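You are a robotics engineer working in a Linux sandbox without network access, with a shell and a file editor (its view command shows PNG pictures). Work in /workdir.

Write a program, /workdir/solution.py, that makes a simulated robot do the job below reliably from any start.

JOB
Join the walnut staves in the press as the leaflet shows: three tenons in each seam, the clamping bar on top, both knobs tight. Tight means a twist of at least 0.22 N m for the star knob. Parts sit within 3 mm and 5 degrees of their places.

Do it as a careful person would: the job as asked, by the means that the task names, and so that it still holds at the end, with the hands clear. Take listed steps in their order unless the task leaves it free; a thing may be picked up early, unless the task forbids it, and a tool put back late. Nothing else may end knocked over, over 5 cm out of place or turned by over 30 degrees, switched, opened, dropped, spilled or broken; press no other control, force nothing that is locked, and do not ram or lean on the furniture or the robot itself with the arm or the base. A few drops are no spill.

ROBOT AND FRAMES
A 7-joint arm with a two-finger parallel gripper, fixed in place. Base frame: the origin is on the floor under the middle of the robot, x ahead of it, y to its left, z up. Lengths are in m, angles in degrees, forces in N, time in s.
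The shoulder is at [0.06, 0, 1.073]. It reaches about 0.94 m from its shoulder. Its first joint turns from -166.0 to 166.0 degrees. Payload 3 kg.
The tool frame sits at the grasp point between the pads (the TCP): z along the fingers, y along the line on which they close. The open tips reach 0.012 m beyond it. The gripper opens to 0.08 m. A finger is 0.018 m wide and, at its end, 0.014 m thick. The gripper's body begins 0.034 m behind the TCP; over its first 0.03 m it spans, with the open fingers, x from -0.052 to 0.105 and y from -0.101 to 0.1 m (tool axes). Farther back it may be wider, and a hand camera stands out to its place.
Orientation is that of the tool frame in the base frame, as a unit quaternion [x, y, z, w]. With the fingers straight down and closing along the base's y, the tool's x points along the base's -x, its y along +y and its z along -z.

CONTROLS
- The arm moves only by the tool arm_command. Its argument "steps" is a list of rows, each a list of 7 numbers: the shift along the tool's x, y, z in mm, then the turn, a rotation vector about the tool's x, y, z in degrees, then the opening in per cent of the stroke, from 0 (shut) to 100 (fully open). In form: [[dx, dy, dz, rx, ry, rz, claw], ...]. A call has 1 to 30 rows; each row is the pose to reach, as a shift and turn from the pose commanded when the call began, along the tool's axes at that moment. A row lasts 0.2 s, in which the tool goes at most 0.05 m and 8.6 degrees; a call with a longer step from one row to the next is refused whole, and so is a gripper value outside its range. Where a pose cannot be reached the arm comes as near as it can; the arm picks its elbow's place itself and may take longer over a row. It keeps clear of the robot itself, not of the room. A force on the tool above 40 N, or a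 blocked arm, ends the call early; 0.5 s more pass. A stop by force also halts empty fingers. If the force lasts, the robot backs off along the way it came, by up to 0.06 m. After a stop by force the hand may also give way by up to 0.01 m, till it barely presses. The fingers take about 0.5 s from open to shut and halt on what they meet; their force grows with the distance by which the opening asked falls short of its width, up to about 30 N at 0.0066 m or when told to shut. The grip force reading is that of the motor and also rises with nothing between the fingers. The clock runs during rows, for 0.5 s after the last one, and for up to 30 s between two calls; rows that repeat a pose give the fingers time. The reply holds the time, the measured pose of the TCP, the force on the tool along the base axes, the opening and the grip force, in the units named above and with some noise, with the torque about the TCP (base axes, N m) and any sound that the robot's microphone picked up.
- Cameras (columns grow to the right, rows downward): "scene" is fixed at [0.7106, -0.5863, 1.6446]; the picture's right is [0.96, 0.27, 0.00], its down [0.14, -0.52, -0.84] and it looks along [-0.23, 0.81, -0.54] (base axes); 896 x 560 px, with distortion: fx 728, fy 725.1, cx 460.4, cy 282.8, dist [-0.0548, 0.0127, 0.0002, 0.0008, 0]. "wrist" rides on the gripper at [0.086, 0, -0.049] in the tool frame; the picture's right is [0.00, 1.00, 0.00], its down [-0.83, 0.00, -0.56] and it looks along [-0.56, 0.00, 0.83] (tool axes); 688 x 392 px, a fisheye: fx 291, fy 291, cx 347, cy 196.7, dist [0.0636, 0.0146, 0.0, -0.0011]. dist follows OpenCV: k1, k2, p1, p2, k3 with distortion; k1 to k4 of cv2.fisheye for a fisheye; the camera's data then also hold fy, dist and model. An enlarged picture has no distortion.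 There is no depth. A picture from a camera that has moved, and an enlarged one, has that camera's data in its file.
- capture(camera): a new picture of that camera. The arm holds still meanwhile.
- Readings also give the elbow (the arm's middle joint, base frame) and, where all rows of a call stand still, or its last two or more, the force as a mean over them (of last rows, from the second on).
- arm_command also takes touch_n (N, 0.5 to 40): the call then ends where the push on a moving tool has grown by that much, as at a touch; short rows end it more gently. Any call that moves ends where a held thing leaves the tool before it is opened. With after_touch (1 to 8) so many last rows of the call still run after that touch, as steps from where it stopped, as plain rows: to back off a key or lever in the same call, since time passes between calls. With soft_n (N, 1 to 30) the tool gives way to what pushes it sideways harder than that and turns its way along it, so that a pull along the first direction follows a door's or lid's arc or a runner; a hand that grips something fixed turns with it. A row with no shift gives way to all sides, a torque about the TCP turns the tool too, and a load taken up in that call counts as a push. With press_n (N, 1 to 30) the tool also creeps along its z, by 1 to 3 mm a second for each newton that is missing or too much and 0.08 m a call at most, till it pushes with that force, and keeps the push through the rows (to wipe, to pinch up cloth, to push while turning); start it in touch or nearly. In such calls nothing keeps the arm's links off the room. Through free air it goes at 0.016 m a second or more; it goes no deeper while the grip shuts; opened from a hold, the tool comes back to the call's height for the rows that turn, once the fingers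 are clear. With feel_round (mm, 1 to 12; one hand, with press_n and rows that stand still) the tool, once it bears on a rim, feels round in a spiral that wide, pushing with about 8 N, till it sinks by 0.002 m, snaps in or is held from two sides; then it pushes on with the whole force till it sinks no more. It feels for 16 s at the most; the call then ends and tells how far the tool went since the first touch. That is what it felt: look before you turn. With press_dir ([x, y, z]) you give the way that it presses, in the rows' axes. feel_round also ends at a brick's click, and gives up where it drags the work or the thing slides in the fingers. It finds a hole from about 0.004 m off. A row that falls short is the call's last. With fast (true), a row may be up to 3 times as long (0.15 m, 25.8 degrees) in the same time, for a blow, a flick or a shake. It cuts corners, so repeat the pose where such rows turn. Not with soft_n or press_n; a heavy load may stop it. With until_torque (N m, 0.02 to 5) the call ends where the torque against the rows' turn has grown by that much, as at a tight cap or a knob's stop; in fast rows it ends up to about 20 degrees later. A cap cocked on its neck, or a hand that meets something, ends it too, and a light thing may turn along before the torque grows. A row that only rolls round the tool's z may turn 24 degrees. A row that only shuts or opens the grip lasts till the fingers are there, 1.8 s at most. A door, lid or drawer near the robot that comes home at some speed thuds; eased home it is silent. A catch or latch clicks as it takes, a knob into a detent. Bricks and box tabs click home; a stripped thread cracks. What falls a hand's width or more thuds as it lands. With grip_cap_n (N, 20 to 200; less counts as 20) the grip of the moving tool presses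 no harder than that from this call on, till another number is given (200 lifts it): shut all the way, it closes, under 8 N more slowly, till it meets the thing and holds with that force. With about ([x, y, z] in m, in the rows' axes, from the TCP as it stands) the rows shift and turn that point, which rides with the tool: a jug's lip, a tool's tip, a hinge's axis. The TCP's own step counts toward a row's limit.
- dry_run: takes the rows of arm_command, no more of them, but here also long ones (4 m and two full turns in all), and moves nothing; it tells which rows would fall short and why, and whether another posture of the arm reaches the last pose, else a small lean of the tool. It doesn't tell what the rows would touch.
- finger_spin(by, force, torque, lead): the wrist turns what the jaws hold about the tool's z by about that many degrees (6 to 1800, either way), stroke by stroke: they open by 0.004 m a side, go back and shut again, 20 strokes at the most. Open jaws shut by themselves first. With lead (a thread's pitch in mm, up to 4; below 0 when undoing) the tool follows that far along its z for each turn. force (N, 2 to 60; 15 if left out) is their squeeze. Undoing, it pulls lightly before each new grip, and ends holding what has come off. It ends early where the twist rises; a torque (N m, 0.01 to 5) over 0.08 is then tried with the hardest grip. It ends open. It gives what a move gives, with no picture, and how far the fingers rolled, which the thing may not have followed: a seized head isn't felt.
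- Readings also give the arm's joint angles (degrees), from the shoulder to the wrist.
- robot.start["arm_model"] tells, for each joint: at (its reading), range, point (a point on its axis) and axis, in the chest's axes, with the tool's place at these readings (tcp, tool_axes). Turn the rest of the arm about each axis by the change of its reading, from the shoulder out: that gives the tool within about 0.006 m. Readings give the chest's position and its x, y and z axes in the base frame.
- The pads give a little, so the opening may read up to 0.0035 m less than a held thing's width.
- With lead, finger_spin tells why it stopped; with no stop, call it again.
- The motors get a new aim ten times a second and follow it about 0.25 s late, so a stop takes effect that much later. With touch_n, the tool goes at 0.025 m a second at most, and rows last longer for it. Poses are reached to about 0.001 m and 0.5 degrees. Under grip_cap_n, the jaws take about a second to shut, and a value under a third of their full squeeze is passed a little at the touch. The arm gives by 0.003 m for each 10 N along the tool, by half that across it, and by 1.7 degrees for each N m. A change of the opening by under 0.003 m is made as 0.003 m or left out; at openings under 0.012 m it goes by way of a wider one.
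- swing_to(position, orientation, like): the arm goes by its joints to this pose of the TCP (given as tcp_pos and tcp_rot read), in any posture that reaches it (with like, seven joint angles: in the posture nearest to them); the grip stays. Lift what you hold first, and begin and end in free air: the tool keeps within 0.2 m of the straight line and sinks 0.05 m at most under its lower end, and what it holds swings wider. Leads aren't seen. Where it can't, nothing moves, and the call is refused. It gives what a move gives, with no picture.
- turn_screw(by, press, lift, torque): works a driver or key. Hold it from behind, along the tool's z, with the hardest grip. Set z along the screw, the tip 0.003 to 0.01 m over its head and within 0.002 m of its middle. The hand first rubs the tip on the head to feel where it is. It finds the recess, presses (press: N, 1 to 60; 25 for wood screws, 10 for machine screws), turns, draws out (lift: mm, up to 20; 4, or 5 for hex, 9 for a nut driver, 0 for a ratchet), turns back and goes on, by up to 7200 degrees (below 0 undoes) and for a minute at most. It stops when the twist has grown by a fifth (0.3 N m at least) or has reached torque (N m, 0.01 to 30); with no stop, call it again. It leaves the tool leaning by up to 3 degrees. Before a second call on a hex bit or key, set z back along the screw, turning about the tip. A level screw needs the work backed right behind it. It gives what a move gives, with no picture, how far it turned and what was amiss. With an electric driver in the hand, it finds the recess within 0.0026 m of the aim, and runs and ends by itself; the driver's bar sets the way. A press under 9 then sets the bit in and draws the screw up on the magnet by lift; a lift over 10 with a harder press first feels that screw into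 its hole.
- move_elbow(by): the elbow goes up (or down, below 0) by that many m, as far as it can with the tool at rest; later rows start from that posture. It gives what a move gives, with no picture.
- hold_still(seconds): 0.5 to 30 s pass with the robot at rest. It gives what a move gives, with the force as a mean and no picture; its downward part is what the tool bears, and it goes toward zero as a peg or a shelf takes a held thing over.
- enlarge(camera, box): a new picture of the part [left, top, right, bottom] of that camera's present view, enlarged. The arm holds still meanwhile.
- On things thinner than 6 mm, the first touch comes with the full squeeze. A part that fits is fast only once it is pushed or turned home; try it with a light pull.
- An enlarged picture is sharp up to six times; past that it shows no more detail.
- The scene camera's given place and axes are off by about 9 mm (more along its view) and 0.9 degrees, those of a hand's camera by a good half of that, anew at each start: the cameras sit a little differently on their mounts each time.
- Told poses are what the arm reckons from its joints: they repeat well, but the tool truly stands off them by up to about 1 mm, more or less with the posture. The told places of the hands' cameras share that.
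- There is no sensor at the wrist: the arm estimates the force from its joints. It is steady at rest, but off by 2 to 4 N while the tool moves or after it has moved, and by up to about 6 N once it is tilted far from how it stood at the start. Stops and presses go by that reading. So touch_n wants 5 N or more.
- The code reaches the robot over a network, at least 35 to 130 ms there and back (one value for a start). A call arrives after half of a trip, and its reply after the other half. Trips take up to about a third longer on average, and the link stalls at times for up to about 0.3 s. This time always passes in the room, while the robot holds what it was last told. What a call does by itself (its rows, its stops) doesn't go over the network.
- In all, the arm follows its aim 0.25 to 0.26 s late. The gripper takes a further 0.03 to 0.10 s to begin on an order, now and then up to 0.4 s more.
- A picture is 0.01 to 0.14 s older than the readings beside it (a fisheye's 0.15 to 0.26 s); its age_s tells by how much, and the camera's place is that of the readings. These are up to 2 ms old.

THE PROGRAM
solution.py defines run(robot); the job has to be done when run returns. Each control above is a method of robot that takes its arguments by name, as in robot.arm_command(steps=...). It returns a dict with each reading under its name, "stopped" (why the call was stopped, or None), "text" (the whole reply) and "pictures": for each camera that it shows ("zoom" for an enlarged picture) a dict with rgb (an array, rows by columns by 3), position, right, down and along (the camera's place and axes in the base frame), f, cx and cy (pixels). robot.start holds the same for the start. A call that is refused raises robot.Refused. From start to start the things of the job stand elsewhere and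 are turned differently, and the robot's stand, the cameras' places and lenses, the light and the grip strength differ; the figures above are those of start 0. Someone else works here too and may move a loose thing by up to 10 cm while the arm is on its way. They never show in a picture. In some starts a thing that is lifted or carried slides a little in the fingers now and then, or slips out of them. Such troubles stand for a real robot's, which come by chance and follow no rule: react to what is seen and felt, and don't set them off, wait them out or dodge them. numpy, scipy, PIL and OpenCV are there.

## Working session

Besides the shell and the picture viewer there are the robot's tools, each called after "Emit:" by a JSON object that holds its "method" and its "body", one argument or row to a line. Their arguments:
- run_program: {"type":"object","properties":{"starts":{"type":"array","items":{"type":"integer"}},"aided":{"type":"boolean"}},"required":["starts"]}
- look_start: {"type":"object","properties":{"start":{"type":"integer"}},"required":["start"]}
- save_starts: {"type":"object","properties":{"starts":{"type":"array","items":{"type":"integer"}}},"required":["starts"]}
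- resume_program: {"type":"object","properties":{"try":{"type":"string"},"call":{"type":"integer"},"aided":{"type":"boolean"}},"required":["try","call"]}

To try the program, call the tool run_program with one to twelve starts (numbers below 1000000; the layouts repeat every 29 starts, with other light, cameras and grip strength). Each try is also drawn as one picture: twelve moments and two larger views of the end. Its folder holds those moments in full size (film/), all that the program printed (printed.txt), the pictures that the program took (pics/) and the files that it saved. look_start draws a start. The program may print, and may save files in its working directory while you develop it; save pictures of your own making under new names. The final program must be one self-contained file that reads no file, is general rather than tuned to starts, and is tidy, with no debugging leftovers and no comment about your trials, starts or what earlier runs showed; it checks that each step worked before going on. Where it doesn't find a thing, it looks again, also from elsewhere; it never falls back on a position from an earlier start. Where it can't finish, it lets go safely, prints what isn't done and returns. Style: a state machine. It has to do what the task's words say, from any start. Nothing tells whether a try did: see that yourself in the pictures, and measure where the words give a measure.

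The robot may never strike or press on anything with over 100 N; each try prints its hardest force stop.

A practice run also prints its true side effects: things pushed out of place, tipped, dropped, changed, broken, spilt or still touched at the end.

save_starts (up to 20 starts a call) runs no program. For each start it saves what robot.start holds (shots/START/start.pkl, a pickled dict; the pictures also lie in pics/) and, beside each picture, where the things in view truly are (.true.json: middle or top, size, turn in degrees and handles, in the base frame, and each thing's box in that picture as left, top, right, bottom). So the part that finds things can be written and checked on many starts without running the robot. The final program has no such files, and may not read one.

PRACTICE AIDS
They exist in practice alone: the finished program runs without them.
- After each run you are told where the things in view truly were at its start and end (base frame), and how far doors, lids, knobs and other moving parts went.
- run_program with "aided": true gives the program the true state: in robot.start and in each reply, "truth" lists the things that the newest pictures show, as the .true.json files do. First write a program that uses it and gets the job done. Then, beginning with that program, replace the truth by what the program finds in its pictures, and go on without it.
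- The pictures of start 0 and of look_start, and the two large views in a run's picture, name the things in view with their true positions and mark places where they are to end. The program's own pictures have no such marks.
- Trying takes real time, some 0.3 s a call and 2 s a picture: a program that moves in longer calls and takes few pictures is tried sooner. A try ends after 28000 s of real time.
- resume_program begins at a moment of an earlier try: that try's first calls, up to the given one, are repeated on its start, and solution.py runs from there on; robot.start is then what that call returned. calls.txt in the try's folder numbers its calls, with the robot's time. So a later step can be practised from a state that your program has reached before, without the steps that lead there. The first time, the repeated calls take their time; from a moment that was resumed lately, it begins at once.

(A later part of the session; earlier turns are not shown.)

```bash
cd /workdir; cat src/00_head.py src/10_geometry.py src/20_shapes.py src/25_parts.py
```

```text
"""Joins four walnut staves in the press, with three tenons in each seam, the bar and two knobs.

Every part is found by fitting its edges to enlarged pictures of the wrist camera, whose mount is
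calibrated on the press. A state machine fetches, carries, seats and checks one part after the other.
Lengths are in metres and angles in degrees; a pose is a 4 x 4 matrix.
"""
import collections
import functools
import itertools
import math

import cv2
import numpy as np
from scipy.optimize import least_squares
from scipy.spatial.transform import Rotation

MM = 0.001


# ---------------------------------------------------------------- poses

UP = np.array([0.0, 0.0, 1.0])


def unit(v):
    v = np.asarray(v, float)
    return v / np.maximum(np.linalg.norm(v, axis=-1, keepdims=True), 1e-12)


def wrap(degrees, period=360.0):
    return (degrees + period / 2) % period - period / 2


def shift(x=0.0, y=0.0, z=0.0):
    pose = np.eye(4)
    pose[:3, 3] = x, y, z
    return pose


def turn(x=0.0, y=0.0, z=0.0):
    """The pose turned by a rotation vector in degrees."""
    pose = np.eye(4)
    pose[:3, :3] = Rotation.from_rotvec([x, y, z], degrees=True).as_matrix()
    return pose


def inverse(pose):
    back = np.eye(4)
    back[:3, :3] = pose[:3, :3].T
    back[:3, 3] = -pose[:3, :3].T @ pose[:3, 3]
    return back


def apply(pose, points):
    return np.asarray(points, float) @ pose[:3, :3].T + pose[:3, 3]


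def twist_of(pose):
    """Shift (m) and rotation vector (degrees) of a pose, as six numbers."""
    return np.r_[pose[:3, 3], Rotation.from_matrix(pose[:3, :3]).as_rotvec(degrees=True)]


def from_twist(twist):
    return shift(*twist[:3]) @ turn(*twist[3:])


def in_own_axes(spread, pose):
    """The spread of a twist, given along some axes, along those of a pose in their frame."""
    return np.sqrt(np.reshape(spread, (2, 3)) ** 2 @ pose[:3, :3] ** 2).ravel()


def yaw_of(pose):
    return math.degrees(math.atan2(pose[1, 0], pose[0, 0]))


def heading_of(tool):
    """The yaw of a tool that points downward, told by the line of its fingers, so that it holds at any pitch."""
    return math.degrees(math.atan2(tool[0, 1], -tool[1, 1]))


def lean_of(pose):
    """The angle between a pose's z axis and straight up."""
    return math.degrees(math.acos(np.clip(pose[2, 2], -1, 1)))


def upright(x, y, z, yaw):
    return shift(x, y, z) @ turn(z=yaw)


def raised(pose, height):
    return shift(z=height) @ pose


def at_height(pose, z):
    return raised(pose, z - pose[2, 3])


FINGERS_DOWN = turn(x=180)
# ---------------------------------------------------------------- the parts' shapes


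class Shape:
    """Edge samples of a part, in its own frame, and boxes that stand for its bulk."""

    def __init__(self):
        self.point, self.tangent, self.face_a, self.face_b = (np.zeros((0, 3)) for _ in range(4))
        self.round, self.weight, self.tag = np.zeros(0), np.zeros(0), np.zeros(0, "U12")
        self.solids = np.zeros((0, 2, 3))

    @property
    def radius(self):
        return float(np.linalg.norm(self.point, axis=1).max())

    def bulk(self):
        """Boxes that enclose the part."""
        return np.array([[self.point.min(axis=0), self.point.max(axis=0)]])

    def add(self, point, tangent, face_a, face_b, weight=1.0, tag="", round_by=0.0):
        fields = dict(point=point, tangent=tangent, face_a=face_a, face_b=face_b, weight=weight, tag=tag, round=round_by)
        for name, value in fields.items():
            old = getattr(self, name)
            setattr(self, name, np.concatenate([old, np.broadcast_to(value, (len(point), *old.shape[1:]))]))

    def line(self, start, end, face_a, face_b, spacing, **how):
        """An edge between two faces, given by their normals."""
        start, end = np.array(start, float), np.array(end, float)
        count = max(2, int(np.linalg.norm(end - start) / spacing + 0.37))
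        share = (np.arange(count) + 1.0) / (count + 1)
        self.add(start + share[:, None] * (end - start), unit(end - start), face_a, face_b, **how)

    def loop(self, outline, z, face, wall=None, **how):
        """A closed curve of (x, y) points at a height, between a face (None: an upright one) and a chamfer.

        wall is 1 for a chamfer that faces up, -1 for one that faces down, and None at a hole's rim.
        """
        points = np.column_stack([outline, np.full(len(outline), z)])
        tangent = unit(np.roll(points, -1, axis=0) - np.roll(points, 1, axis=0))
        outward = np.cross(tangent, UP)
        self.add(points, tangent, outward if face is None else face, face if wall is None else unit(outward + wall * UP), **how)

    def column(self, x, y, low, high, radius, spacing, outward=(0, 0, 0), **how):
        """The two outlines of an upright cylinder, or of the half of it that faces outward."""
        for side in (1, -1):
            self.line((x, y, low), (x, y, high), outward, outward, spacing, round_by=side * radius, **how)

    def solid(self, low, high, inset=0.3 * MM):
        box = np.array([np.minimum(low, high) + inset, np.maximum(low, high) - inset])
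        self.solids = np.concatenate([self.solids, box[None]])

    def box(self, low, high, spacing, foot=1.0, bevel=0.0, **how):
        """A box's twelve edges; foot weighs the four lowest ones."""
        corners, axes = np.array([low, high], float), np.eye(3)
        weight = how.pop("weight", 1.0)
        for a, b, c in ((0, 1, 2), (1, 2, 0), (2, 0, 1)):
            for i, j in itertools.product((0, 1), repeat=2):
                ends = corners.copy()
                ends[:, b], ends[:, c] = corners[i, b], corners[j, c]
                face_a, face_b = axes[b] * (2 * i - 1), axes[c] * (2 * j - 1)
                lowest = face_a[2] + face_b[2] < 0
                if foot or not lowest:
                    self.line(*(ends - bevel * (face_a + face_b)), face_a, face_b, spacing,
                              weight=weight * (foot if lowest else 1), **how)
        self.solid(low, high, 0.3 * MM + bevel)

    def beam(self, length, width, height, **how):
        """A long box below the origin. Only its ends tell where it lies along its length, so they count for more."""
        self.box((-length / 2, -width / 2, -height), (length / 2, width / 2, 0), 4 * MM, foot=0.5, **how)
        ends = np.abs(self.tangent[:, 0]) < 0.5
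        self.tag[ends] = "end"
        self.weight[ends] *= 3

    def facing(self, eye):
        """The samples that face an eye, and where they are."""
        sight = unit(eye - self.point)
        sideways = unit(np.cross(self.tangent, sight)) * np.sign(self.round)[:, None]
        sharp = np.maximum(np.sum(self.face_a * sight, axis=1), np.sum(self.face_b * sight, axis=1)) > 0.08
        index = np.flatnonzero(np.where(self.round == 0, sharp, np.sum(sideways * self.face_a, axis=1) >= 0))
        return index, (self.point + sideways * np.abs(self.round)[:, None])[index]


def circle(radius, count, x=0.0, y=0.0):
    angle = np.arange(count) * 2 * np.pi / count
    return np.column_stack([x + radius * np.cos(angle), y + radius * np.sin(angle)])


def stadium(length, width, count, x=0.0, y=0.0):
    """An oblong with round ends, along x; count points to each end and side."""
    half, radius = (length - width) / 2, width / 2
    angle = (np.arange(count) + 0.5) * np.pi / count - np.pi / 2
    end = np.column_stack([half + radius * np.cos(angle), radius * np.sin(angle)])
    side = np.column_stack([half - 2 * half * (np.arange(count) + 0.5) / count, np.full(count, radius)])
    return np.vstack([end, side, -end, -side]) + [x, y]


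# ---------------------------------------------------------------- the kit's measures

TABLE = 0.740
STAVE_LENGTH, STAVE_THICKNESS, STAVE_HEIGHT = 300 * MM, 24 * MM, 56 * MM
MORTISE_PITCH, MORTISE_LENGTH, MORTISE_WIDTH = 100 * MM, 23.2 * MM, 8.2 * MM
TENON_WIDTH, TENON_THICKNESS, TENON_LENGTH, TENON_CHAMFER = 21.8 * MM, 8 * MM, 40 * MM, 1.3 * MM
TENON_OUT = 19.2 * MM
RACK_LENGTH, RACK_WIDTH, RACK_HEIGHT = 127.6 * MM, 139.6 * MM, 24 * MM
RACK_PITCH_X, RACK_PITCH_Y, RACK_TENON_TOP = 41.75 * MM, 47.7 * MM, 28 * MM
BAR_LENGTH, BAR_WIDTH, BAR_HEIGHT, BAR_HOLE = 390 * MM, 32.1 * MM, 22 * MM, 5 * MM
PRESS_LENGTH, PRESS_WIDTH, PRESS_HEIGHT = 409.4 * MM, 100 * MM, 18 * MM
CHEEK_FROM, CHEEK_TO, CHEEK_INNER, CHEEK_OUTER, CHEEK_HEIGHT = 70 * MM, 120 * MM, 12.3 * MM, 34.35 * MM, 20.2 * MM
STOP_INNER, STOP_OUTER, STOP_SIDE, STOP_HEIGHT = 150.6 * MM, 163.6 * MM, 20 * MM, 12.1 * MM
SCREW_X, SCREW_Y, SCREW_HEAD = 187.9 * MM, 34.9 * MM, 4.05 * MM
ROD_PLACE, ROD_RADIUS, ROD_HEIGHT, ROD_TIP = 174 * MM, 3.95 * MM, 260.5 * MM, 2.95 * MM
KNOB_MEAN, KNOB_LOBE, KNOB_CHAMFER = 18.4 * MM, 2.33 * MM, 1.3 * MM
KNOB_HEIGHT, KNOB_STAR, KNOB_HOLE, KNOB_BOSS = 23 * MM, 13.1 * MM, 4.25 * MM, 10 * MM
LEAFLET_WIDTH, LEAFLET_HEIGHT, LEAFLET_GRID, LEAFLET_RISE = 420 * MM, 299 * MM, 271 * MM, 60.0


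def stave_shape(above, below):
    """A stave with mortises in its top, its underside or both. A part's frame lies in the middle of its top, x along it."""
    shape = Shape()
    shape.beam(STAVE_LENGTH, STAVE_THICKNESS, STAVE_HEIGHT)
    for z, face in [(0, UP)] * above + [(-STAVE_HEIGHT, -UP)] * below:
        for place in (-MORTISE_PITCH, 0, MORTISE_PITCH):
            shape.loop(stadium(MORTISE_LENGTH, MORTISE_WIDTH, 7, place), z, face, tag="mortise")
    return shape


def bar_shape():
    shape = Shape()
    shape.beam(BAR_LENGTH, BAR_WIDTH, BAR_HEIGHT, bevel=0.2 * MM)
    for place in (-ROD_PLACE, ROD_PLACE):
        shape.loop(circle(BAR_HOLE, 20, place), 0, UP, tag="end")
    return shape


def tenon_shape():
    shape = Shape()
    radius, half, cut = TENON_THICKNESS / 2, (TENON_WIDTH - TENON_THICKNESS) / 2, TENON_CHAMFER
    for z, way in ((0, 1), (-TENON_LENGTH, -1)):
        shape.loop(stadium(TENON_WIDTH - 2 * cut, TENON_THICKNESS - 2 * cut, 9), z, way * UP, wall=way, tag="end")
        shape.loop(stadium(TENON_WIDTH, TENON_THICKNESS, 9), z - way * cut, None, wall=way, tag="end")
    for side in (1, -1):
        shape.column(side * half, 0, -TENON_LENGTH + cut, -cut, radius, 1.5 * MM, outward=(side, 0, 0))
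    shape.solid((-half - 0.7 * radius, -0.7 * radius, -TENON_LENGTH), (half + 0.7 * radius, 0.7 * radius, 0), cut / 2)
    shape.solid((-half, -radius, cut - TENON_LENGTH), (half, radius, -cut))
    return shape


def rack_shape():
    shape = Shape()
    x, y = RACK_LENGTH / 2, RACK_WIDTH / 2
    shape.box((-x, -y, -RACK_HEIGHT), (x, y, 0), 3 * MM, foot=0.5, bevel=0.2 * MM)
    return shape


RACK_SLOTS = [shift(i * RACK_PITCH_X, j * RACK_PITCH_Y, RACK_TENON_TOP) for i in (-1, 0, 1) for j in (-1, 0, 1)]


def press_shape():
    """The press's frame lies in the middle of its bed, where the first stave stands."""
    shape = Shape()
    x, y = PRESS_LENGTH / 2, PRESS_WIDTH / 2
    shape.box((-x, -y, 0.8 * MM - PRESS_HEIGHT), (x, y, 0), 4 * MM, foot=0.5, bevel=0.2 * MM)
    for end in (1, -1):
        blocks = [((STOP_INNER, -STOP_SIDE, 0), (STOP_OUTER, STOP_SIDE, STOP_HEIGHT))]
        for side in (1, -1):
            blocks.append(((CHEEK_FROM, side * CHEEK_INNER, 0), (CHEEK_TO, side * CHEEK_OUTER, CHEEK_HEIGHT)))
            shape.loop(circle(SCREW_HEAD, 12, end * SCREW_X, side * SCREW_Y), 0.3 * MM, UP)
        for block in np.array(blocks) * [end, 1, 1]:
            shape.box(block.min(axis=0), block.max(axis=0), 4 * MM, weight=0.5, tag="block")
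        rod, top = end * ROD_PLACE, ROD_HEIGHT - ROD_RADIUS + ROD_TIP
        shape.column(rod, 0, 15 * MM, top - 40 * MM, ROD_RADIUS, 8 * MM, weight=0.5, tag="rod")
        shape.column(rod, 0, top - 40 * MM, top, ROD_RADIUS, 2 * MM, tag="rod")
        shape.loop(circle(ROD_TIP, 20, rod), ROD_HEIGHT, UP, tag="tip")
        shape.solid((rod - 2.8 * MM, -2.8 * MM, 0), (rod + 2.8 * MM, 2.8 * MM, top))
    is_rod = shape.solids[:, 1, 2] > ROD_HEIGHT / 2
    shape.bulk = shape.solids + np.where(is_rod, 1.5 * MM, 0.3 * MM)[:, None, None] * [[-1], [1]]
    return shape


def leaflet_shape():
    """The leaning board with its printed grid. Its frame lies in the middle of its foot, with y up the page."""
    shape = Shape()
    x, y, rim = LEAFLET_WIDTH / 2, LEAFLET_HEIGHT, 7 * MM
    for across in (-x, x):
        shape.line((across, 0, 0), (across, y, 0), UP, UP, 5 * MM)
    for up in (0, y):
        shape.line((-x, up, 0), (x, up, 0), UP, UP, 5 * MM)
    for across in np.linspace(rim - x, x - rim, 5)[1:-1]:
        shape.line((across, rim, 0), (across, LEAFLET_GRID, 0), UP, UP, 8 * MM, weight=0.6)
    for up in np.linspace(rim, LEAFLET_GRID, 4)[1:]:
        shape.line((rim - x, up, 0), (x - rim, up, 0), UP, UP, 8 * MM, weight=0.6)
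    shape.solid((-x, 0, -4 * MM), (x, y, -1 * MM))
    shape.bulk = np.array([[(-x - 3 * MM, 0, -0.12), (x + 3 * MM, y, 3 * MM)]])
    return shape


def knob_shape():
    """A lobe points along x."""
    shape = Shape()
    angle = (np.arange(72) + 0.5) * 2 * np.pi / 72
    radius = KNOB_MEAN + KNOB_LOBE * np.cos(6 * angle)
    ray = np.column_stack([np.cos(angle), np.sin(angle)])
    for z, way in ((0, 1), (-KNOB_STAR, -1)):
        shape.loop(ray * (radius - KNOB_CHAMFER)[:, None], z, way * UP, wall=way, weight=0.6)
        shape.loop(ray * radius[:, None], z - way * KNOB_CHAMFER, None, wall=way, weight=0.6)
    shape.loop(circle(KNOB_HOLE, 24), 0, UP, weight=2.0, tag="hole")
    for radius in (KNOB_HOLE, KNOB_BOSS):
        shape.loop(circle(radius, 24), -KNOB_HEIGHT, -UP)
    for x, y in ((14 * MM, 6 * MM), (11 * MM, 14 * MM)):
        shape.solid((-x, -y, -KNOB_STAR), (x, y, 0))
    shape.solid((-7 * MM, -7 * MM, -KNOB_HEIGHT), (7 * MM, 7 * MM, -KNOB_STAR))
    return shape


def hand_blocks(opening):
    """Boxes in the tool frame around the hand's body and its fingers."""
    gap = opening / 2
    boxes = [((-0.022, -0.103, -0.105), (0.022, 0.103, -0.034))]
    for side in (1, -1):
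        for inner, outer, front, back in ((-0.0006, 0.015, 0.012, -0.011), (0.005, 0.023, -0.009, -0.022),
                                          (0.012, 0.029, -0.020, -0.034)):
            y = sorted([side * (gap + inner), side * (gap + outer)])
            boxes.append(((-0.010, y[0], back), (0.010, y[1], front)))
    return np.array(boxes)


HAND_EXTRAS = np.array([((0.066, -0.018, -0.080), (0.112, 0.018, -0.034)),      # the camera
                        ((0.020, -0.010, -0.110), (0.080, 0.010, -0.060)),      # its stalk
                        ((-0.052, -0.018, -0.100), (-0.020, 0.018, -0.045)),    # the box opposite
                        ((-0.030, -0.116, -0.150), (0.030, 0.116, -0.065))])    # cable and buttons
```

```bash
cd /workdir; cat src/30_vision.py src/40_arm.py
```

```text
# ---------------------------------------------------------------- pictures and edge fitting

PIXEL_MIDDLE = 0.5
CONTRAST_AXES = np.array([[0.33, 0.34, 0.33], [2.0, -2.0, 0.0], [0.6, 0.6, -1.2]], np.float32)
EDGE_CONTRAST = 0.035
SAMPLE_SHARE = 0.2


class Lens:
    """A camera's projection, as told in a picture's data."""

    def __init__(self, picture):
        self.focal = np.array([picture["f"], picture.get("fy", picture["f"])], float)
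        self.centre = np.array([picture["cx"], picture["cy"]], float)
        self.fisheye = picture["dist"] if picture.get("model") == "fisheye" else None
        self.size = np.array(picture["rgb"].shape[1::-1], float)

    def project(self, points):
        """Pixels of points in the camera's frame; what is behind the camera lands far outside."""
        depth = points[..., 2:]
        flat = points[..., :2] / np.maximum(depth, 1e-4)
        if self.fisheye is not None:
            radius = np.maximum(np.linalg.norm(flat, axis=-1, keepdims=True), 1e-9)
            angle = np.arctan(radius)
            flat = flat / radius * angle * np.polyval([*self.fisheye[3::-1], 1], angle ** 2)
        return np.where(depth > 0.005, flat * self.focal + self.centre - PIXEL_MIDDLE, -1e4)

    def inside(self, pixels, margin=0.0):
        return np.all((pixels >= margin) & (pixels <= self.size - 1 - margin), axis=-1)


class Mount:
    """The wrist camera's told place in the tool frame, and how it truly sits relative to that."""

    SPREAD = (5 * MM,) * 3 + (0.6,) * 3

    def __init__(self, in_tool):
        self.in_tool, self.error = in_tool, np.eye(4)

    @property
    def pose(self):
        return self.in_tool @ self.error


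def told_pose(picture):
    pose = shift(*picture["position"])
    pose[:3, :3] = Rotation.from_matrix(np.column_stack([picture[k] for k in ("right", "down", "along")])).as_matrix()
    return pose


class View:
    """A picture of the wrist camera, with the camera's pose and the opening of the fingers that hide part of it."""

    def __init__(self, picture, mount, tool, opening):
        self.rgb, self.lens = picture["rgb"], Lens(picture)
        self.mount, self.opening = mount, opening
        tool = tool.copy()
        tool[:3, :3] = told_pose(picture)[:3, :3] @ mount.in_tool[:3, :3].T
        self.told, self.slack = tool @ mount.in_tool, np.eye(4)
        self.images = {}

    @property
    def pose(self):
        return self.told @ self.slack @ self.mount.error

    def pixels(self, points):
        return self.lens.project(apply(inverse(self.pose), points))

    def scale(self, point):
        """Pixels to the metre at a point."""
        return self.lens.focal[0] / apply(inverse(self.pose), point)[2]

    def surface_at(self, pixel, bodies):
        """Where a pixel's line of sight meets one of the bodies or the bench."""
        ray = self.pose[:3, :3] @ np.r_[(pixel + PIXEL_MIDDLE - self.lens.centre) / self.lens.focal, 1]
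        points = self.pose[:3, 3] + np.arange(0.1, 1.2, 0.003)[:, None] * ray
        blocks = [(body.pose, body.shape.solids) for body in bodies]
        return points[np.argmax(behind_blocks(self.pose[:3, 3], points, blocks) | (points[:, 2] < TABLE))]

    def in_camera(self, body):
        """The body's pose in the camera's frame."""
        return inverse(self.mount.pose if body.held else self.pose) @ body.pose

    def sees(self, points, bodies=()):
        """Which points of the base frame are in the picture and not hidden."""
        points = apply(inverse(self.pose), points)
        seen = self.lens.inside(self.lens.project(points), 2)
        seen[seen] = ~self.hidden(points[seen], bodies)
        return seen

    def contrast_image(self, blur):
        """Brightness and two colour differences, all as logarithms, so that light and cast matter little."""
        if blur not in self.images:
            smooth = cv2.GaussianBlur(self.rgb.astype(np.float32), (0, 0), blur)
            self.images[blur] = cv2.transform(np.log(smooth + 40), CONTRAST_AXES)
        return self.images[blur]

    def hidden(self, points, bodies):
        """Which points, given in the camera's frame, lie behind one of the bodies or the fingers."""
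        blocks = [(self.in_camera(body), body.shape.solids) for body in bodies]
        return behind_blocks(np.zeros(3), points, [*blocks, (inverse(self.mount.pose), hand_blocks(self.opening))])


def behind_blocks(eye, points, blocks):
    """Which points an eye cannot see for the blocks: pairs of a pose and boxes in its frame."""
    hidden = np.zeros(len(points), bool)
    for pose, solids in blocks:
        back = inverse(pose)
        hidden |= segments_hit(apply(back, eye), apply(back, points), solids)
    return hidden


def segments_hit(origin, ends, solids):
    """Which of the lines from the origin to the ends pass through one of the boxes (low, high)."""
    way = ends - origin
    rate = 1 / np.where(np.abs(way) < 1e-9, 1e-9, way).T
    enter, leave = 0.0, 1.0
    for axis in range(3):
        first, second = (np.outer(solids[:, side, axis] - origin[axis], rate[axis]) for side in (0, 1))
        enter, leave = np.maximum(enter, np.minimum(first, second)), np.minimum(leave, np.maximum(first, second))
    return np.any(enter < leave, axis=0)


def sample(image, pixels):
    """Bilinear samples of an image at an array of pixels with two leading axes."""
    return cv2.remap(image, np.clip(pixels, -1e4, 1e4).astype(np.float32), None, cv2.INTER_LINEAR,
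                     borderMode=cv2.BORDER_REPLICATE)


class Body:
    """A shape at a pose: in the base frame or, while it is held, in the tool frame."""

    def __init__(self, shape, pose, held=False):
        self.shape, self.pose, self.held = shape, pose, held


class EdgeScan:
    """The contrast across every visible edge sample of a body in one undistorted view."""

    STEPS = 16

    def __init__(self, view, body, others, reach):
        self.view, self.body = view, body
        pose = view.in_camera(body)
        self.index, local = body.shape.facing(inverse(pose)[:3, 3])
        points = apply(pose, local)
        pixels = view.lens.project(points)
        ahead = view.lens.project(points + 1e-4 * body.shape.tangent[self.index] @ pose[:3, :3].T) - pixels
        scale = view.lens.focal[0] / np.maximum(points[:, 2], 0.005)
        keep = view.lens.inside(pixels, 4) & (np.linalg.norm(ahead, axis=1) > 0.2e-4 * scale)
        keep[keep] = ~view.hidden(points[keep], [body, *others])
        self.index, self.count = self.index[keep], int(keep.sum())
        if not self.count:
            return
        local, points, pixels, along, self.scale = local[keep], points[keep], pixels[keep], unit(ahead[keep]), scale[keep]
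        across = along[:, ::-1] * [1, -1]
        self.weight = body.shape.weight[self.index]
        self.step = np.clip(reach * self.scale / self.STEPS, 0.5, 6.0)
        self.measure(pixels, along, across)
        slope = np.column_stack([across, -np.sum(across * points[:, :2], axis=1) / points[:, 2]]) * self.scale[:, None]
        in_body = slope @ pose[:3, :3]
        self.by_body = np.hstack([in_body, np.radians(np.cross(local, in_body))])
        self.by_camera = -np.hstack([slope, np.radians(np.cross(points, slope))])

    def measure(self, pixels, along, across):
        step = float(np.median(self.step))
        image = self.view.contrast_image(0.7 if step < 1 else 1.2 if step < 2.2 else 2.4)
        offsets = np.arange(-self.STEPS - 2, self.STEPS + 3) * self.step[:, None]
        line = pixels[:, None] + offsets[..., None] * across[:, None]
        stride = max(1.2, step) * along[:, None]
        profile = sum(sample(image, line + k * stride) for k in (-1, 0, 1)) / 3
        change = np.linalg.norm(profile[:, 2:] - profile[:, :-2], axis=2)
        if step < 1:
            change *= (1 / step) ** 0.5
        self.change = change
        middle = change[:, 1:-1]
        self.peak = (middle >= change[:, :-2]) & (middle > change[:, 2:])
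        self.strength = middle ** 2 / (middle ** 2 + EDGE_CONTRAST ** 2)

    def response(self, moves):
        """How well the edges match after each of the given twists of the body."""
        ridge = cv2.GaussianBlur(np.where(self.peak, self.strength, 0).astype(np.float32), (5, 1), 1.0)
        column = np.rint(self.by_body @ moves.T / self.step[:, None]).astype(int) + self.STEPS
        found = np.take_along_axis(ridge, np.clip(column, 0, 2 * self.STEPS), axis=1)
        return self.weight @ np.where((column >= 0) & (column <= 2 * self.STEPS), found, 0)

    def nearest(self, expected, width):
        """The offset (pixels) and strength of the likeliest edge near the expected offsets."""
        offsets = np.arange(-self.STEPS, self.STEPS + 1) * self.step[:, None]
        merit = self.peak * self.strength * np.exp(-0.5 * ((offsets - expected[:, None]) / width[:, None]) ** 2)
        rows, best = np.arange(self.count), np.argmax(merit, axis=1)
        before, here, after = (self.change[rows, best + k] for k in (0, 1, 2))
        fine = np.clip(0.5 * (before - after) / np.minimum(before - 2 * here + after, -1e-9), -0.5, 0.5)
        return offsets[rows, best] + fine * self.step, self.strength[rows, best] * (merit[rows, best] > 1e-6)

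    def noise(self):
        return np.hypot(np.maximum(0.6, 0.5 * self.step), 0.08 * MM * self.scale)

    def matched(self, tolerance):
        """Which samples have a clear edge within the tolerance (or a pixel)."""
        width = np.maximum(1.0, tolerance * self.scale)
        offset, strength = self.nearest(np.zeros(self.count), width)
        return (np.abs(offset) < width) & (strength > 0.3)


def scan_all(bodies, views, others, reach):
    scans = [EdgeScan(view, body, [b for b in (*bodies, *others) if b is not body], reach)
             for view in views for body in bodies]
    return [scan for scan in scans if scan.count]


def search(body, views, spread, others=()):
    """Moves the body to where its edges match best within about twice the spread (a twist)."""
    spread = np.array(spread, float)
    reach = 2.2 * (spread[:3].max() + math.radians(spread[3:].max()) * body.shape.radius)
    scans = scan_all([body], views, others, reach)
    if not scans:
        return
    dice = np.random.default_rng(0)
    seeds = np.zeros((1, 6))
    for size, count in ((1.0, 2400), (0.3, 900), (0.1, 600), (0.04, 300)):
        moves = np.vstack([seeds, seeds[dice.integers(len(seeds), size=count)] + dice.normal(size=(count, 6)) * spread * size])
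        merit = sum(scan.response(moves) for scan in scans)
        merit = merit * (1 - 0.01 * np.sum((moves / np.maximum(spread, 1e-9)) ** 2, axis=1))
        seeds = moves[np.argsort(-merit)[:max(1, int(30 * size))]]
    body.pose = body.pose @ from_twist(seeds[0])


def refine(priors, views, others=(), reaches=(2 * MM, 1 * MM, 0.6 * MM), mount=None, slack=None):
    """Least-squares fit of bodies to the edges in the views.

    priors maps each body to (expected pose, spread). With a mount, that is fitted too; with a slack
    (a spread), so is each view's own error.
    """
    bodies = list(priors)
    unknowns = [(body, "pose", *priors[body]) for body in bodies]
    if mount:
        unknowns.append((mount, "error", np.eye(4), Mount.SPREAD))
    if slack is not None:
        unknowns += [(view, "slack", np.eye(4), slack) for view in views]
    place = {id(owner): slice(6 * k, 6 * k + 6) for k, (owner, *_) in enumerate(unknowns)}
    stiffness = np.concatenate([np.array(spread, float) for *_, spread in unknowns]) ** -2.0
    for reach in reaches:
        scans = scan_all(bodies, views, others, reach)
        slopes = []
        for scan in scans:
            slope = np.zeros((scan.count, len(stiffness)))
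            slope[:, place[id(scan.body)]] = scan.by_body
            for owner in (scan.view.mount, None if scan.body.held else scan.view):
                if id(owner) in place:
                    slope[:, place[id(owner)]] = scan.by_camera
            slopes.append(slope)
        off = np.concatenate([twist_of(inverse(expected) @ getattr(owner, name)) for owner, name, expected, _ in unknowns])
        move = np.zeros(len(stiffness))
        for share in (0.5, 0.35, 0.25, 0.15, 0.1):
            normal, pull = np.diag(stiffness), -stiffness * off
            for scan, slope in zip(scans, slopes):
                noise = scan.noise()
                width = np.maximum(share * reach * scan.scale, 1.5 * noise)
                offset, strength = scan.nearest(slope @ move, width)
                weight = SAMPLE_SHARE * scan.weight * strength / noise ** 2 / (1 + ((offset - slope @ move) / width) ** 2) ** 2
                normal = normal + slope.T @ (weight[:, None] * slope)
                pull = pull + slope.T @ (weight * offset)
            move = np.linalg.solve(normal, pull)
        for owner, name, *_ in unknowns:
            setattr(owner, name, getattr(owner, name) @ from_twist(move[place[id(owner)]]))


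def agreement(body, views, others=(), tags=None, tolerance=0.35 * MM):
    """The share of the body's visible edge samples (of some tags, if given) that the views confirm, and their number."""
    good = total = count = 0
    for scan in scan_all([body], views, others, 1.5 * MM):
        weight = scan.weight * (True if tags is None else np.isin(body.shape.tag[scan.index], tags))
        good, total, count = good + weight @ scan.matched(tolerance), total + weight.sum(), count + np.count_nonzero(weight)
    return good / max(total, 1e-9), count


def evidence(body, view, tolerance=0.15 * MM):
    """The body's visible edge samples that lie exactly on strong edges of a view count for it, the others against it."""
    total = 0.0
    for scan in scan_all([body], [view], (), 1 * MM):
        width = np.maximum(0.7, tolerance * scan.scale)
        offset, strength = scan.nearest(np.zeros(scan.count), width)
        total += scan.weight @ (strength * np.exp(-0.5 * (offset / width) ** 2) - 0.4) / math.sqrt(scan.weight.sum())
    return total


def lock_on(view, body, spread):
    """Gives the view the slack with which the body appears where the picture shows it."""
    seen = Body(body.shape, body.pose.copy())
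    search(seen, [view], spread)
    refine({seen: (seen.pose.copy(), [10 * MM] * 3 + [0.7, 0.7, 2.0])}, [view], reaches=(3 * MM, 1.5 * MM))
    view.slack = inverse(view.told) @ body.pose @ inverse(seen.pose) @ view.pose @ inverse(view.mount.error)
# ---------------------------------------------------------------- the arm


class Trouble(Exception):
    """A step did not work out; the state machine decides what follows."""


STRIDE, TURN_STRIDE = 0.044, 7.6


def paced(path, stride):
    """Poses along a path (a function of 0 to 1), at most a stride apart, that start and end gently."""
    shares = np.linspace(0, 1, 13)
    marks = [path(share) for share in shares]
    steps = np.array([twist_of(inverse(a) @ b) for a, b in zip(marks, marks[1:])])
    cost = np.maximum(np.linalg.norm(steps[:, :3], axis=1) / stride, np.linalg.norm(steps[:, 3:], axis=1) / TURN_STRIDE)
    spent = np.r_[0, np.cumsum(cost + 1e-6)]
    for count in itertools.count(1):
        pace = np.minimum(1, (np.minimum(np.arange(count), np.arange(count)[::-1]) + 0.8) / 2.4)
        if pace.sum() >= spent[-1]:
            return [path(share) for share in np.interp(np.cumsum(pace) / pace.sum() * spent[-1], spent, shares)]


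def straight(start, goal, stride=STRIDE):
    twist = twist_of(inverse(start) @ goal)
    return paced(lambda share: start @ from_twist(twist * share), stride)


class Chain:
    """The arm's kinematics, for postures with the elbow up. The swivel, the third joint's angle, sets it aside."""

    LIMIT_MARGIN = np.array([5, 5, 5, 0, 5, 5, 4], float)
    ELBOW_RANGE = (46.0, 173.0)
    FREE = [0, 1, 3, 4, 5, 6]

    def __init__(self, start):
        model = start["arm_model"]
        chest = shift(*start["chest position"])
        chest[:3, :3] = np.array(start["chest axes"]).T
        self.at = np.array(model["at"], float)
        self.low, self.high = np.array(model["range"], float).T + [self.LIMIT_MARGIN, -self.LIMIT_MARGIN]
        self.low[3], self.high[3] = self.ELBOW_RANGE
        self.point = apply(chest, model["point"])
        self.axis = unit(model["axis"]) @ chest[:3, :3].T
        tool = shift(*model["tcp"])
        tool[:3, :3] = Rotation.from_matrix(np.array(model["tool_axes"]).T).as_matrix()
        self.tool = chest @ tool
        self.shoulder = self.point[0]

    def place(self, joints):
        """The tool's pose, and each joint's point and axis."""
        turns = Rotation.from_rotvec(self.axis * (joints - self.at)[:, None], degrees=True).as_matrix()
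        pose, points, axes = np.eye(4), np.zeros((7, 3)), np.zeros((7, 3))
        for k in range(7):
            points[k], axes[k] = pose[:3, :3] @ self.point[k] + pose[:3, 3], pose[:3, :3] @ self.axis[k]
            link = np.eye(4)
            link[:3, :3], link[:3, 3] = turns[k], self.point[k] - turns[k] @ self.point[k]
            pose = pose @ link
        return pose @ self.tool, points, axes

    def polar(self, point):
        """A point's bearing from the shoulder, its distance from it on the level, and its height."""
        x, y = point[:2] - self.shoulder[:2]
        return np.array([math.degrees(math.atan2(y, x)), math.hypot(x, y), point[2]])

    def from_polar(self, bearing, distance, height):
        return np.array([self.shoulder[0] + distance * math.cos(math.radians(bearing)),
                         self.shoulder[1] + distance * math.sin(math.radians(bearing)), height])

    def may_reach(self, pose):
        """A quick test of the wrist's distance from the shoulder."""
        crown = pose[:3, 3] - 0.21 * pose[:3, 2] - self.shoulder
        along = crown @ pose[:3, 2]
        return math.hypot(*crown[:2]) > 0.15 and math.hypot(math.sqrt(crown @ crown - along ** 2) - 0.088, along) < 0.715

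    def solve(self, pose, swivel=0.0):
        """The joint angles for a tool pose, or None if it is out of comfortable reach."""
        roll = self.roll(pose)
        if not (self.may_reach(pose) and self.low[6] + 6 < roll < self.high[6] - 6):
            return None
        bearing, distance, _ = self.polar(pose[:3, 3] - 0.21 * pose[:3, 2])
        joints = np.array([bearing - 0.7 * swivel, 150 * (distance - 0.5), swivel, 205 - 165 * distance, 0, 55, roll])
        for _ in range(14):
            tool, points, axes = self.place(joints)
            error = np.r_[pose[:3, 3] - tool[:3, 3], 0.3 * Rotation.from_matrix(pose[:3, :3] @ tool[:3, :3].T).as_rotvec()]
            if np.linalg.norm(error) < 1 * MM:
                return joints if np.all((joints >= self.low) & (joints <= self.high)) else None
            slope = np.hstack([np.cross(axes, tool[:3, 3] - points), 0.3 * axes])[self.FREE]
            step = np.degrees(np.linalg.solve(slope @ slope.T + 1e-4 * np.eye(6), slope @ error))
            joints[self.FREE] += step * min(1.0, 25 / np.abs(step).max())
        return None

    def strain(self, pose):
        """How near the joints are to the ends of their ranges at a pose in reach: 0 in the middles, 1 at an end."""
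        return np.abs((2 * self.solve(pose) - self.low - self.high) / (self.high - self.low)).max()

    def roll(self, pose):
        """Roughly the angle of the last joint at a tool pose."""
        return wrap(self.polar(pose[:3, 3] - 0.21 * pose[:3, 2])[0] - heading_of(pose) + 225) - 45

    def sweep(self, start, goal, round_shoulder=False):
        """A way on which the hand turns in the sense that its last joint allows."""
        first, last = self.polar(start[:3, 3]), self.polar(goal[:3, 3])
        estimate = last[0] - first[0] - (self.roll(goal) - self.roll(start))
        spin = estimate + wrap(heading_of(goal) - heading_of(start) - estimate)
        tilt = twist_of(inverse(start) @ turn(z=-spin) @ goal)[3:]

        def path(share):
            pose = turn(z=spin * share) @ start @ turn(*(tilt * share))
            pose[:3, 3] = (self.from_polar(*(first + (last - first) * share)) if round_shoulder
                           else start[:3, 3] + (goal[:3, 3] - start[:3, 3]) * share)
            return pose

        return paced(path, STRIDE)

    def limbs(self, joints):
        """Balls (x, y, z, radius) that fill the wrist and the forearm."""
        tool, points, axes = self.place(joints)
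        elbow, wrist, sideways = points[3], points[5], axes[5]
        flange, crown = apply(tool, [(0, 0, -0.13), (0, 0, -0.25)])
        capsules = [(flange, crown, 0.047), ((flange + 2 * crown) / 3, wrist, 0.052),
                    (wrist, wrist + 0.085 * sideways, 0.055),
                    (wrist + 0.08 * sideways, wrist - 0.22 * axes[4] + 0.03 * sideways, 0.045),
                    (wrist - 0.22 * axes[4], elbow, 0.065)]
        return np.vstack([np.column_stack([np.linspace(start, end, 6), np.full(6, radius)]) for start, end, radius in capsules])


class Arm:
    """Moves the tool to poses of the base frame and keeps the newest readings."""

    FULL_OPENING = 0.08
    ROWS = 30
    SWIVEL_LEAD = 1.05

    def __init__(self, robot):
        self.robot = robot
        self.chain = Chain(robot.start)
        self.note(robot.start)
        self.opening, self.swivel = self.width, 0.0

    def note(self, reply):
        self.pose = shift(*reply["tcp_pos"])
        self.pose[:3, :3] = Rotation.from_quat(reply["tcp_rot"]).as_matrix()
        self.joints = np.array(reply["joint angles"], float)
        self.width, self.moment = reply["width"], np.array(reply["moment"], float)
        self.stopped = reply["stopped"]

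    def command(self, moves, **options):
        """One call, through poses given in the tool's frame as it stands."""
        claw = 100 * min(max(self.opening / self.FULL_OPENING, 0.0), 1.0)
        rows = [[*(twist[:3] / MM), *twist[3:], claw] for twist in map(twist_of, moves)]
        self.note(self.robot.arm_command(steps=np.round(rows, 3).tolist(), **options))

    def follow(self, poses, rest=0, **options):
        """Goes through the poses, one to a row, and rests for some rows. Tells whether it came to the end."""
        poses = [self.pose, *poses, *[poses[-1]] * rest]
        while len(poses) > 1:
            back = inverse(poses[0])
            moves = [back @ pose for pose in poses[1:self.ROWS + 1]]
            moves = list(itertools.takewhile(lambda move: np.trace(move[:3, :3]) > -0.9, moves))
            self.command(moves, **options)
            if self.stopped:
                return False
            poses = poses[len(moves):]
        return True

    def move(self, *goals, rest=0, stride=STRIDE):
        """Straight moves through free air."""
        legs = zip([self.pose, *goals], goals)
        self.run_freely([pose for start, goal in legs for pose in straight(start, goal, stride)], rest)

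    def touch(self, *goals, force=8.0):
        """Slow straight moves that end at a touch. Tells how far from the last goal the tool has stayed."""
        legs = zip([self.pose, *goals], goals)
        self.follow([pose for start, goal in legs for pose in straight(start, goal, 0.005)], rest=2, touch_n=force)
        return np.linalg.norm(self.pose[:3, 3] - goals[-1][:3, 3])

    def own(self, way):
        """A direction of the base frame along the tool's axes."""
        return (way @ self.pose[:3, :3]).tolist()

    def press(self, force, way, rows=5, **options):
        """Pushes with a force along a direction of the base frame."""
        self.command([np.eye(4)] * rows, press_n=force, press_dir=self.own(way), **options)

    def roll(self, angle, **options):
        """Turns the hand about its own axis. Tells whether it came to the end."""
        angles = np.linspace(0, angle, 1 + math.ceil(abs(angle) / 23))[1:]
        return self.follow([self.pose @ turn(z=part) for part in angles], **options)

    def twist_after(self, angle):
        """Rolls the hand by a small angle; gives the torque that then stands against a forward roll."""
        self.command([turn(z=angle)] * 3)
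        return -self.moment @ self.pose[:3, 2]

    def travel(self, route):
        """Takes a planned route, with the elbow up on its middle leg."""
        hub, across, goal, swivel = route
        if self.swivel:
            self.climb(hub, self.swivel)
            self.set_elbow(0.0)
        self.run_freely([*straight(self.pose, hub), *across])
        self.climb(goal, swivel, rest=3)

    def climb(self, goal, swivel, rest=0):
        """Goes straight to a goal. An elbow that is set aside drifts back meanwhile, so it is set anew on the way."""
        start = self.pose
        way = twist_of(inverse(start) @ goal)
        pieces = 1 + int(np.linalg.norm(way[:3]) / 0.07) * bool(swivel)
        self.set_elbow(swivel)
        for piece in range(1, pieces + 1):
            self.move(start @ from_twist(way * piece / pieces), rest=rest * (piece == pieces))
            if swivel:
                self.set_elbow(swivel)

    def set_elbow(self, swivel):
        """Brings the elbow to where the planner reckons with it, in steps so small that the tool stays."""
        self.swivel, chain, pose = swivel, self.chain, self.pose
        swivel *= self.SWIVEL_LEAD
        joints = chain.solve(pose, swivel)
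        if joints is None or np.linalg.norm(chain.place(joints)[1][3] - chain.place(self.joints)[1][3]) < 0.025:
            return
        stray = np.linalg.norm(chain.place((joints + self.joints) / 2)[0][:3, 3] - pose[:3, 3])
        for step in np.linspace(self.joints[2], swivel, 1 + math.ceil(math.sqrt(stray / 0.005)))[1:]:
            like = chain.solve(pose, step)
            if like is not None:
                self.note(self.robot.swing_to(position=pose[:3, 3].tolist(), like=like.tolist(),
                                              orientation=Rotation.from_matrix(pose[:3, :3]).as_quat().tolist()))

    def run_freely(self, poses, rest=0):
        if not self.follow(poses, rest):
            raise Trouble(f"the arm was stopped: {self.stopped}")

    def rest(self, rows=2):
        if rows:
            self.command([np.eye(4)] * rows)

    def set_opening(self, opening, rows=2):
        self.opening = opening
        self.rest(rows)
```

```bash
cd /workdir; cat src/45_room.py src/50_eyes.py src/55_find.py
```

```text
# ---------------------------------------------------------------- keeping clear

HAND_MARGIN, LIMB_MARGIN = 3 * MM, 8 * MM
SWIVELS = (0.0, 25.0, -25.0, 50.0, -50.0, 70.0, -70.0)


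class Blocks:
    """Boxes at any angle, made from pairs of a pose and boxes (low, high) in its frame."""

    def __init__(self, placed):
        self.centre = np.vstack([apply(pose, boxes.mean(axis=1)) for pose, boxes in placed])
        self.half = np.vstack([(boxes[:, 1] - boxes[:, 0]) / 2 for _, boxes in placed])
        self.axes = np.vstack([np.tile(pose[:3, :3], (len(boxes), 1, 1)) for pose, boxes in placed])

    def gaps_to_points(self, points):
        """For each point, the distance to the nearest box."""
        local = np.einsum("mki,nmk->nmi", self.axes, points[:, None] - self.centre)
        return np.linalg.norm(np.maximum(np.abs(local) - self.half, 0), axis=2).min(axis=1)

    def gaps_to_boxes(self, pose, boxes):
        """For each box in the pose's frame, the gap to the nearest box along the best separating axis."""
        mine, theirs = (boxes[:, 1] - boxes[:, 0])[:, None] / 2, self.half
        turned = pose[:3, :3].T @ self.axes
        size = np.abs(turned)
        apart = apply(inverse(pose), self.centre) - boxes.mean(axis=1)[:, None]
        my_faces = np.abs(apart) - mine - np.einsum("mij,mj->mi", size, theirs)
        their_faces = np.abs(np.einsum("nmi,mij->nmj", apart, turned)) - theirs - np.einsum("ni,mij->nmj", mine[:, 0], size)
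        one, two = [1, 2, 0], [2, 0, 1]
        edges = (np.abs(apart[..., two, None] * turned[:, one] - apart[..., one, None] * turned[:, two])
                 - mine[..., one, None] * size[:, two] - mine[..., two, None] * size[:, one]
                 - theirs[:, None, one] * size[..., two] - theirs[:, None, two] * size[..., one])
        length = np.sqrt(np.maximum(1 - turned ** 2, 0))
        edges = np.where(length > 0.05, edges / np.maximum(length, 0.05), -1.0)
        return np.maximum(np.maximum(my_faces, their_faces).max(axis=2), edges.max(axis=(2, 3))).min(axis=1)


class Room:
    """Tells whether the arm, with what it holds, keeps clear of some bodies, by a share of the usual margins."""

    def __init__(self, chain, bodies, margins=1.0):
        self.chain, self.hand_margin, self.limb_margin = chain, margins * HAND_MARGIN, margins * LIMB_MARGIN
        self.blocks = Blocks([(body.pose, body.shape.bulk) for body in bodies])

    def hand_gap(self, tool, opening):
        """The room that is left round the hand; the fingers need less of it than its body."""
        gaps = self.blocks.gaps_to_boxes(tool, np.vstack([hand_blocks(opening), HAND_EXTRAS]))
        return min(gaps[1:-len(HAND_EXTRAS)].min(), min(gaps[0], *gaps[-len(HAND_EXTRAS):]) - self.hand_margin)

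    def body_gap(self, pose, shape):
        return self.blocks.gaps_to_boxes(pose, shape.bulk).min()

    def limb_gap(self, tool, swivel):
        """The room that is left round the wrist and the forearm; negative for a pose out of reach."""
        joints = self.chain.solve(tool, swivel)
        if joints is None:
            return -1.0
        balls = self.chain.limbs(joints)
        return (self.blocks.gaps_to_points(balls[:, :3]) - balls[:, 3]).min() - self.limb_margin

    def swivel_for(self, tools, opening, load=None, gap=0.5 * MM, swivels=SWIVELS):
        """A swivel with which all the tool poses are in reach and leave the gap (one, or one for each); else None."""
        tests = list(zip(tools, np.broadcast_to(gap, len(tools))))
        if (all(self.hand_gap(tool, opening) >= gap for tool, gap in tests)
                and (load is None or all(self.body_gap(tool @ load.pose, load.shape) >= gap for tool, gap in tests))):
            for swivel in swivels:
                if all(self.limb_gap(tool, swivel) >= min(gap, 5 * MM) for tool, gap in tests):
                    return swivel
        return None

    def admits(self, tools, opening, load=None, gap=0.5 * MM, swivel=0.0):
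        return self.swivel_for(tools, opening, load, gap, (swivel,)) is not None
# ---------------------------------------------------------------- the wrist camera

WRIST_CAMERA_AT = (0.086, 0.0, -0.049)
WRIST_CAMERA_SLANT = 34.2
SHARPEST_ZOOM = 6.0


class Eyes:
    """Takes enlarged pictures of given places, with the arm at rest."""

    def __init__(self, robot, arm):
        self.robot, self.arm = robot, arm
        picture = robot.start["pictures"]["wrist"]
        in_tool = inverse(arm.pose) @ told_pose(picture)
        in_tool[:3, 3] = WRIST_CAMERA_AT
        self.lens, self.mount = Lens(picture), Mount(in_tool)

    def shoot(self, points, margin=3.0):
        """An enlarged picture that holds those of the points that the camera has in view."""
        lens = self.lens
        pixels = lens.project(apply(inverse(self.arm.pose @ self.mount.pose), points))
        pixels = pixels[lens.inside(pixels, -20)]
        if not len(pixels):
            raise Trouble("the place is outside the camera's view")
        low, high = np.maximum(pixels.min(axis=0) - margin, 0), np.minimum(pixels.max(axis=0) + margin, lens.size)
        half = np.maximum((high - low) / 2, lens.size / SHARPEST_ZOOM / 2)
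        middle = np.clip((low + high) / 2, half, lens.size - half)
        box = [int(round(value)) for value in (*(middle - half), *(middle + half))]
        picture = self.robot.enlarge(camera="wrist", box=box)["pictures"]["zoom"]
        return View(picture, self.mount, self.arm.pose, self.arm.width)

    def facing(self, target, distance, yaw, slant=WRIST_CAMERA_SLANT):
        """The tool pose from which the camera looks at a target, slanted from straight down."""
        tool = turn(z=yaw) @ FINGERS_DOWN @ turn(y=WRIST_CAMERA_SLANT - slant)
        camera = tool @ self.mount.pose
        tool[:3, 3] = target - distance * camera[:3, 2] - camera[:3, 3]
        return tool


def box_points(pose, half):
    """The corners, edge middles and face middles of a box about a pose."""
    return apply(pose, np.array(list(itertools.product((-1, 0, 1), repeat=3))) * half)
# ---------------------------------------------------------------- finding things on the bench


def ramp(value, zero, one):
    return np.clip((value - zero) / (one - zero), 0, 1)


def tint_image(view):
    """Red against green and green against blue, relative to the grey that prevails in a view, and the brightness."""
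    smooth = cv2.GaussianBlur(view.rgb, (0, 0), 0.8)
    light = np.log(smooth.astype(np.float32) + 4)
    tint = light[..., :2] - light[..., 1:]
    plain = (smooth.min(axis=2) > 30) & (smooth.max(axis=2) < 245)
    grey = np.array([0.02, 0.05], np.float32)
    for width in (0.2, 0.1, 0.06):
        near = plain & (np.abs(tint - grey).max(axis=2) < width)
        if near.mean() > 0.03:
            grey = np.median(tint[near], axis=0)
    return *np.moveaxis(tint - grey, 2, 0), light[..., 1] - np.percentile(light[::4, ::4, 1], 65)


def maple(red, yellow, _):
    return ramp(yellow, 0.06, 0.13) * ramp(red / np.maximum(yellow, 0.01), 0.85, 0.6) * ramp(red, -0.06, -0.02)


def walnut(red, yellow, _):
    return ramp(red, 0.05, 0.11) * ramp(red / np.maximum(yellow, 0.01), 0.55, 0.8) * ramp(red, 0.5, 0.38)


def beech(red, yellow, light):
    return ramp(red, 0.15, 0.2) * ramp(red, 0.38, 0.32) * ramp(yellow - red, 0.04, 0.08) * ramp(light, -0.95, -0.65)


def orange(red, yellow, _):
    return ramp(red, 0.28, 0.42) * ramp(yellow, 0.1, 0.2)


def colour_image(view, material):
    """How much each pixel of a view looks like a material, from 0 to 1."""
    if material not in view.images:
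        view.images[material] = material(*tint_image(view)).astype(np.float32)
    return view.images[material]


def patches(view, material, known):
    """The outlines of the patches of a material's colour that none of the known bodies explains, the largest first."""
    mask = np.uint8(colour_image(view, material) > 0.5)
    for body in known:
        for low, high in body.shape.bulk:
            pixels = view.pixels(box_points(body.pose @ shift(*(low + high) / 2), (high - low) / 2 + 2 * MM))
            pixels = pixels[view.lens.inside(pixels, -5000)]
            if len(pixels):
                cv2.fillConvexPoly(mask, cv2.convexHull(np.int32(pixels)), 0)
    mask = cv2.morphologyEx(mask, cv2.MORPH_OPEN, np.ones((5, 5), np.uint8))
    outlines = cv2.findContours(mask, cv2.RETR_EXTERNAL, cv2.CHAIN_APPROX_NONE)[0]
    return [outline[:, 0] for outline in sorted(outlines, key=cv2.contourArea, reverse=True)]


class Plan:
    """A map, seen from above, of where something of one material may stand between two heights."""

    def __init__(self, views, material, frame, half, heights, cell=2 * MM):
        self.cell, self.frame, self.half = cell, at_height(frame, max(heights)), np.array(half, float)
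        x, y = np.meshgrid(*(np.arange(-extent, extent, cell) for extent in half))
        self.points = apply(self.frame, np.stack([x, y, 0 * x], axis=-1))
        total, count = np.zeros(x.shape, np.float32), np.zeros(x.shape, np.float32)
        for view in views:
            seen = view.sees(self.points[::3, ::3].reshape(-1, 3)).reshape(x[::3, ::3].shape)
            seen = cv2.resize(seen.astype(np.float32), x.shape[::-1]) > 0.9
            colour = colour_image(view, material)
            levels = [sample(colour, view.pixels(self.points + (height - max(heights)) * UP)) for height in heights]
            total += seen * (levels[-1] + 2 * np.min(levels, axis=0)) / 3
            count += seen
        self.share = total / np.maximum(count, 1)

    def blank(self, body):
        """Takes the place of a known body off the map."""
        low, high = body.shape.bulk[0, :, :2]
        local = apply(inverse(body.pose), self.points)[..., :2]
        if lean_of(body.pose) < 10:
            self.share[np.all((local > low) & (local < high), axis=-1)] = 0

    def rectangles(self, length, width, count, period=180.0, least=0.25):
        """The poses at which a rectangle is best filled with the colour and least surrounded by it."""
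        reach = int((math.hypot(length, width) / 2 + 0.015) / self.cell)
        x, y = np.meshgrid(*[np.arange(-reach, reach + 1) * self.cell] * 2)
        best, best_yaw = np.full(self.share.shape, -1, np.float32), np.zeros(self.share.shape)
        for yaw in np.arange(0, period, math.degrees(0.018 / length)):
            cos, sin = math.cos(math.radians(yaw)), math.sin(math.radians(yaw))
            beyond_end, beyond_side = np.abs(cos * x + sin * y) - length / 2, np.abs(cos * y - sin * x) - width / 2
            inside = np.maximum(beyond_end, beyond_side) < 0
            sides = (beyond_end < 0) & (np.abs(beyond_side - 0.007) < 0.004)
            ends = (beyond_side < 0) & (np.abs(beyond_end - 0.008) < 0.005)
            kernel = inside / inside.sum() - 0.45 * sides / sides.sum() - 0.15 * ends / ends.sum()
            merit = cv2.filter2D(self.share, -1, kernel.astype(np.float32), borderType=cv2.BORDER_CONSTANT)
            best, best_yaw = np.maximum(best, merit), np.where(merit > best, yaw, best_yaw)
        peaks = np.argwhere((best >= cv2.dilate(best, np.ones((9, 9), np.uint8))) & (best > least))
        peaks = sorted(peaks, key=lambda peak: -best[tuple(peak)])[:count]
        return [self.frame @ upright(*(peak[::-1] * self.cell - self.half), 0, best_yaw[tuple(peak)]) for peak in peaks]
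```

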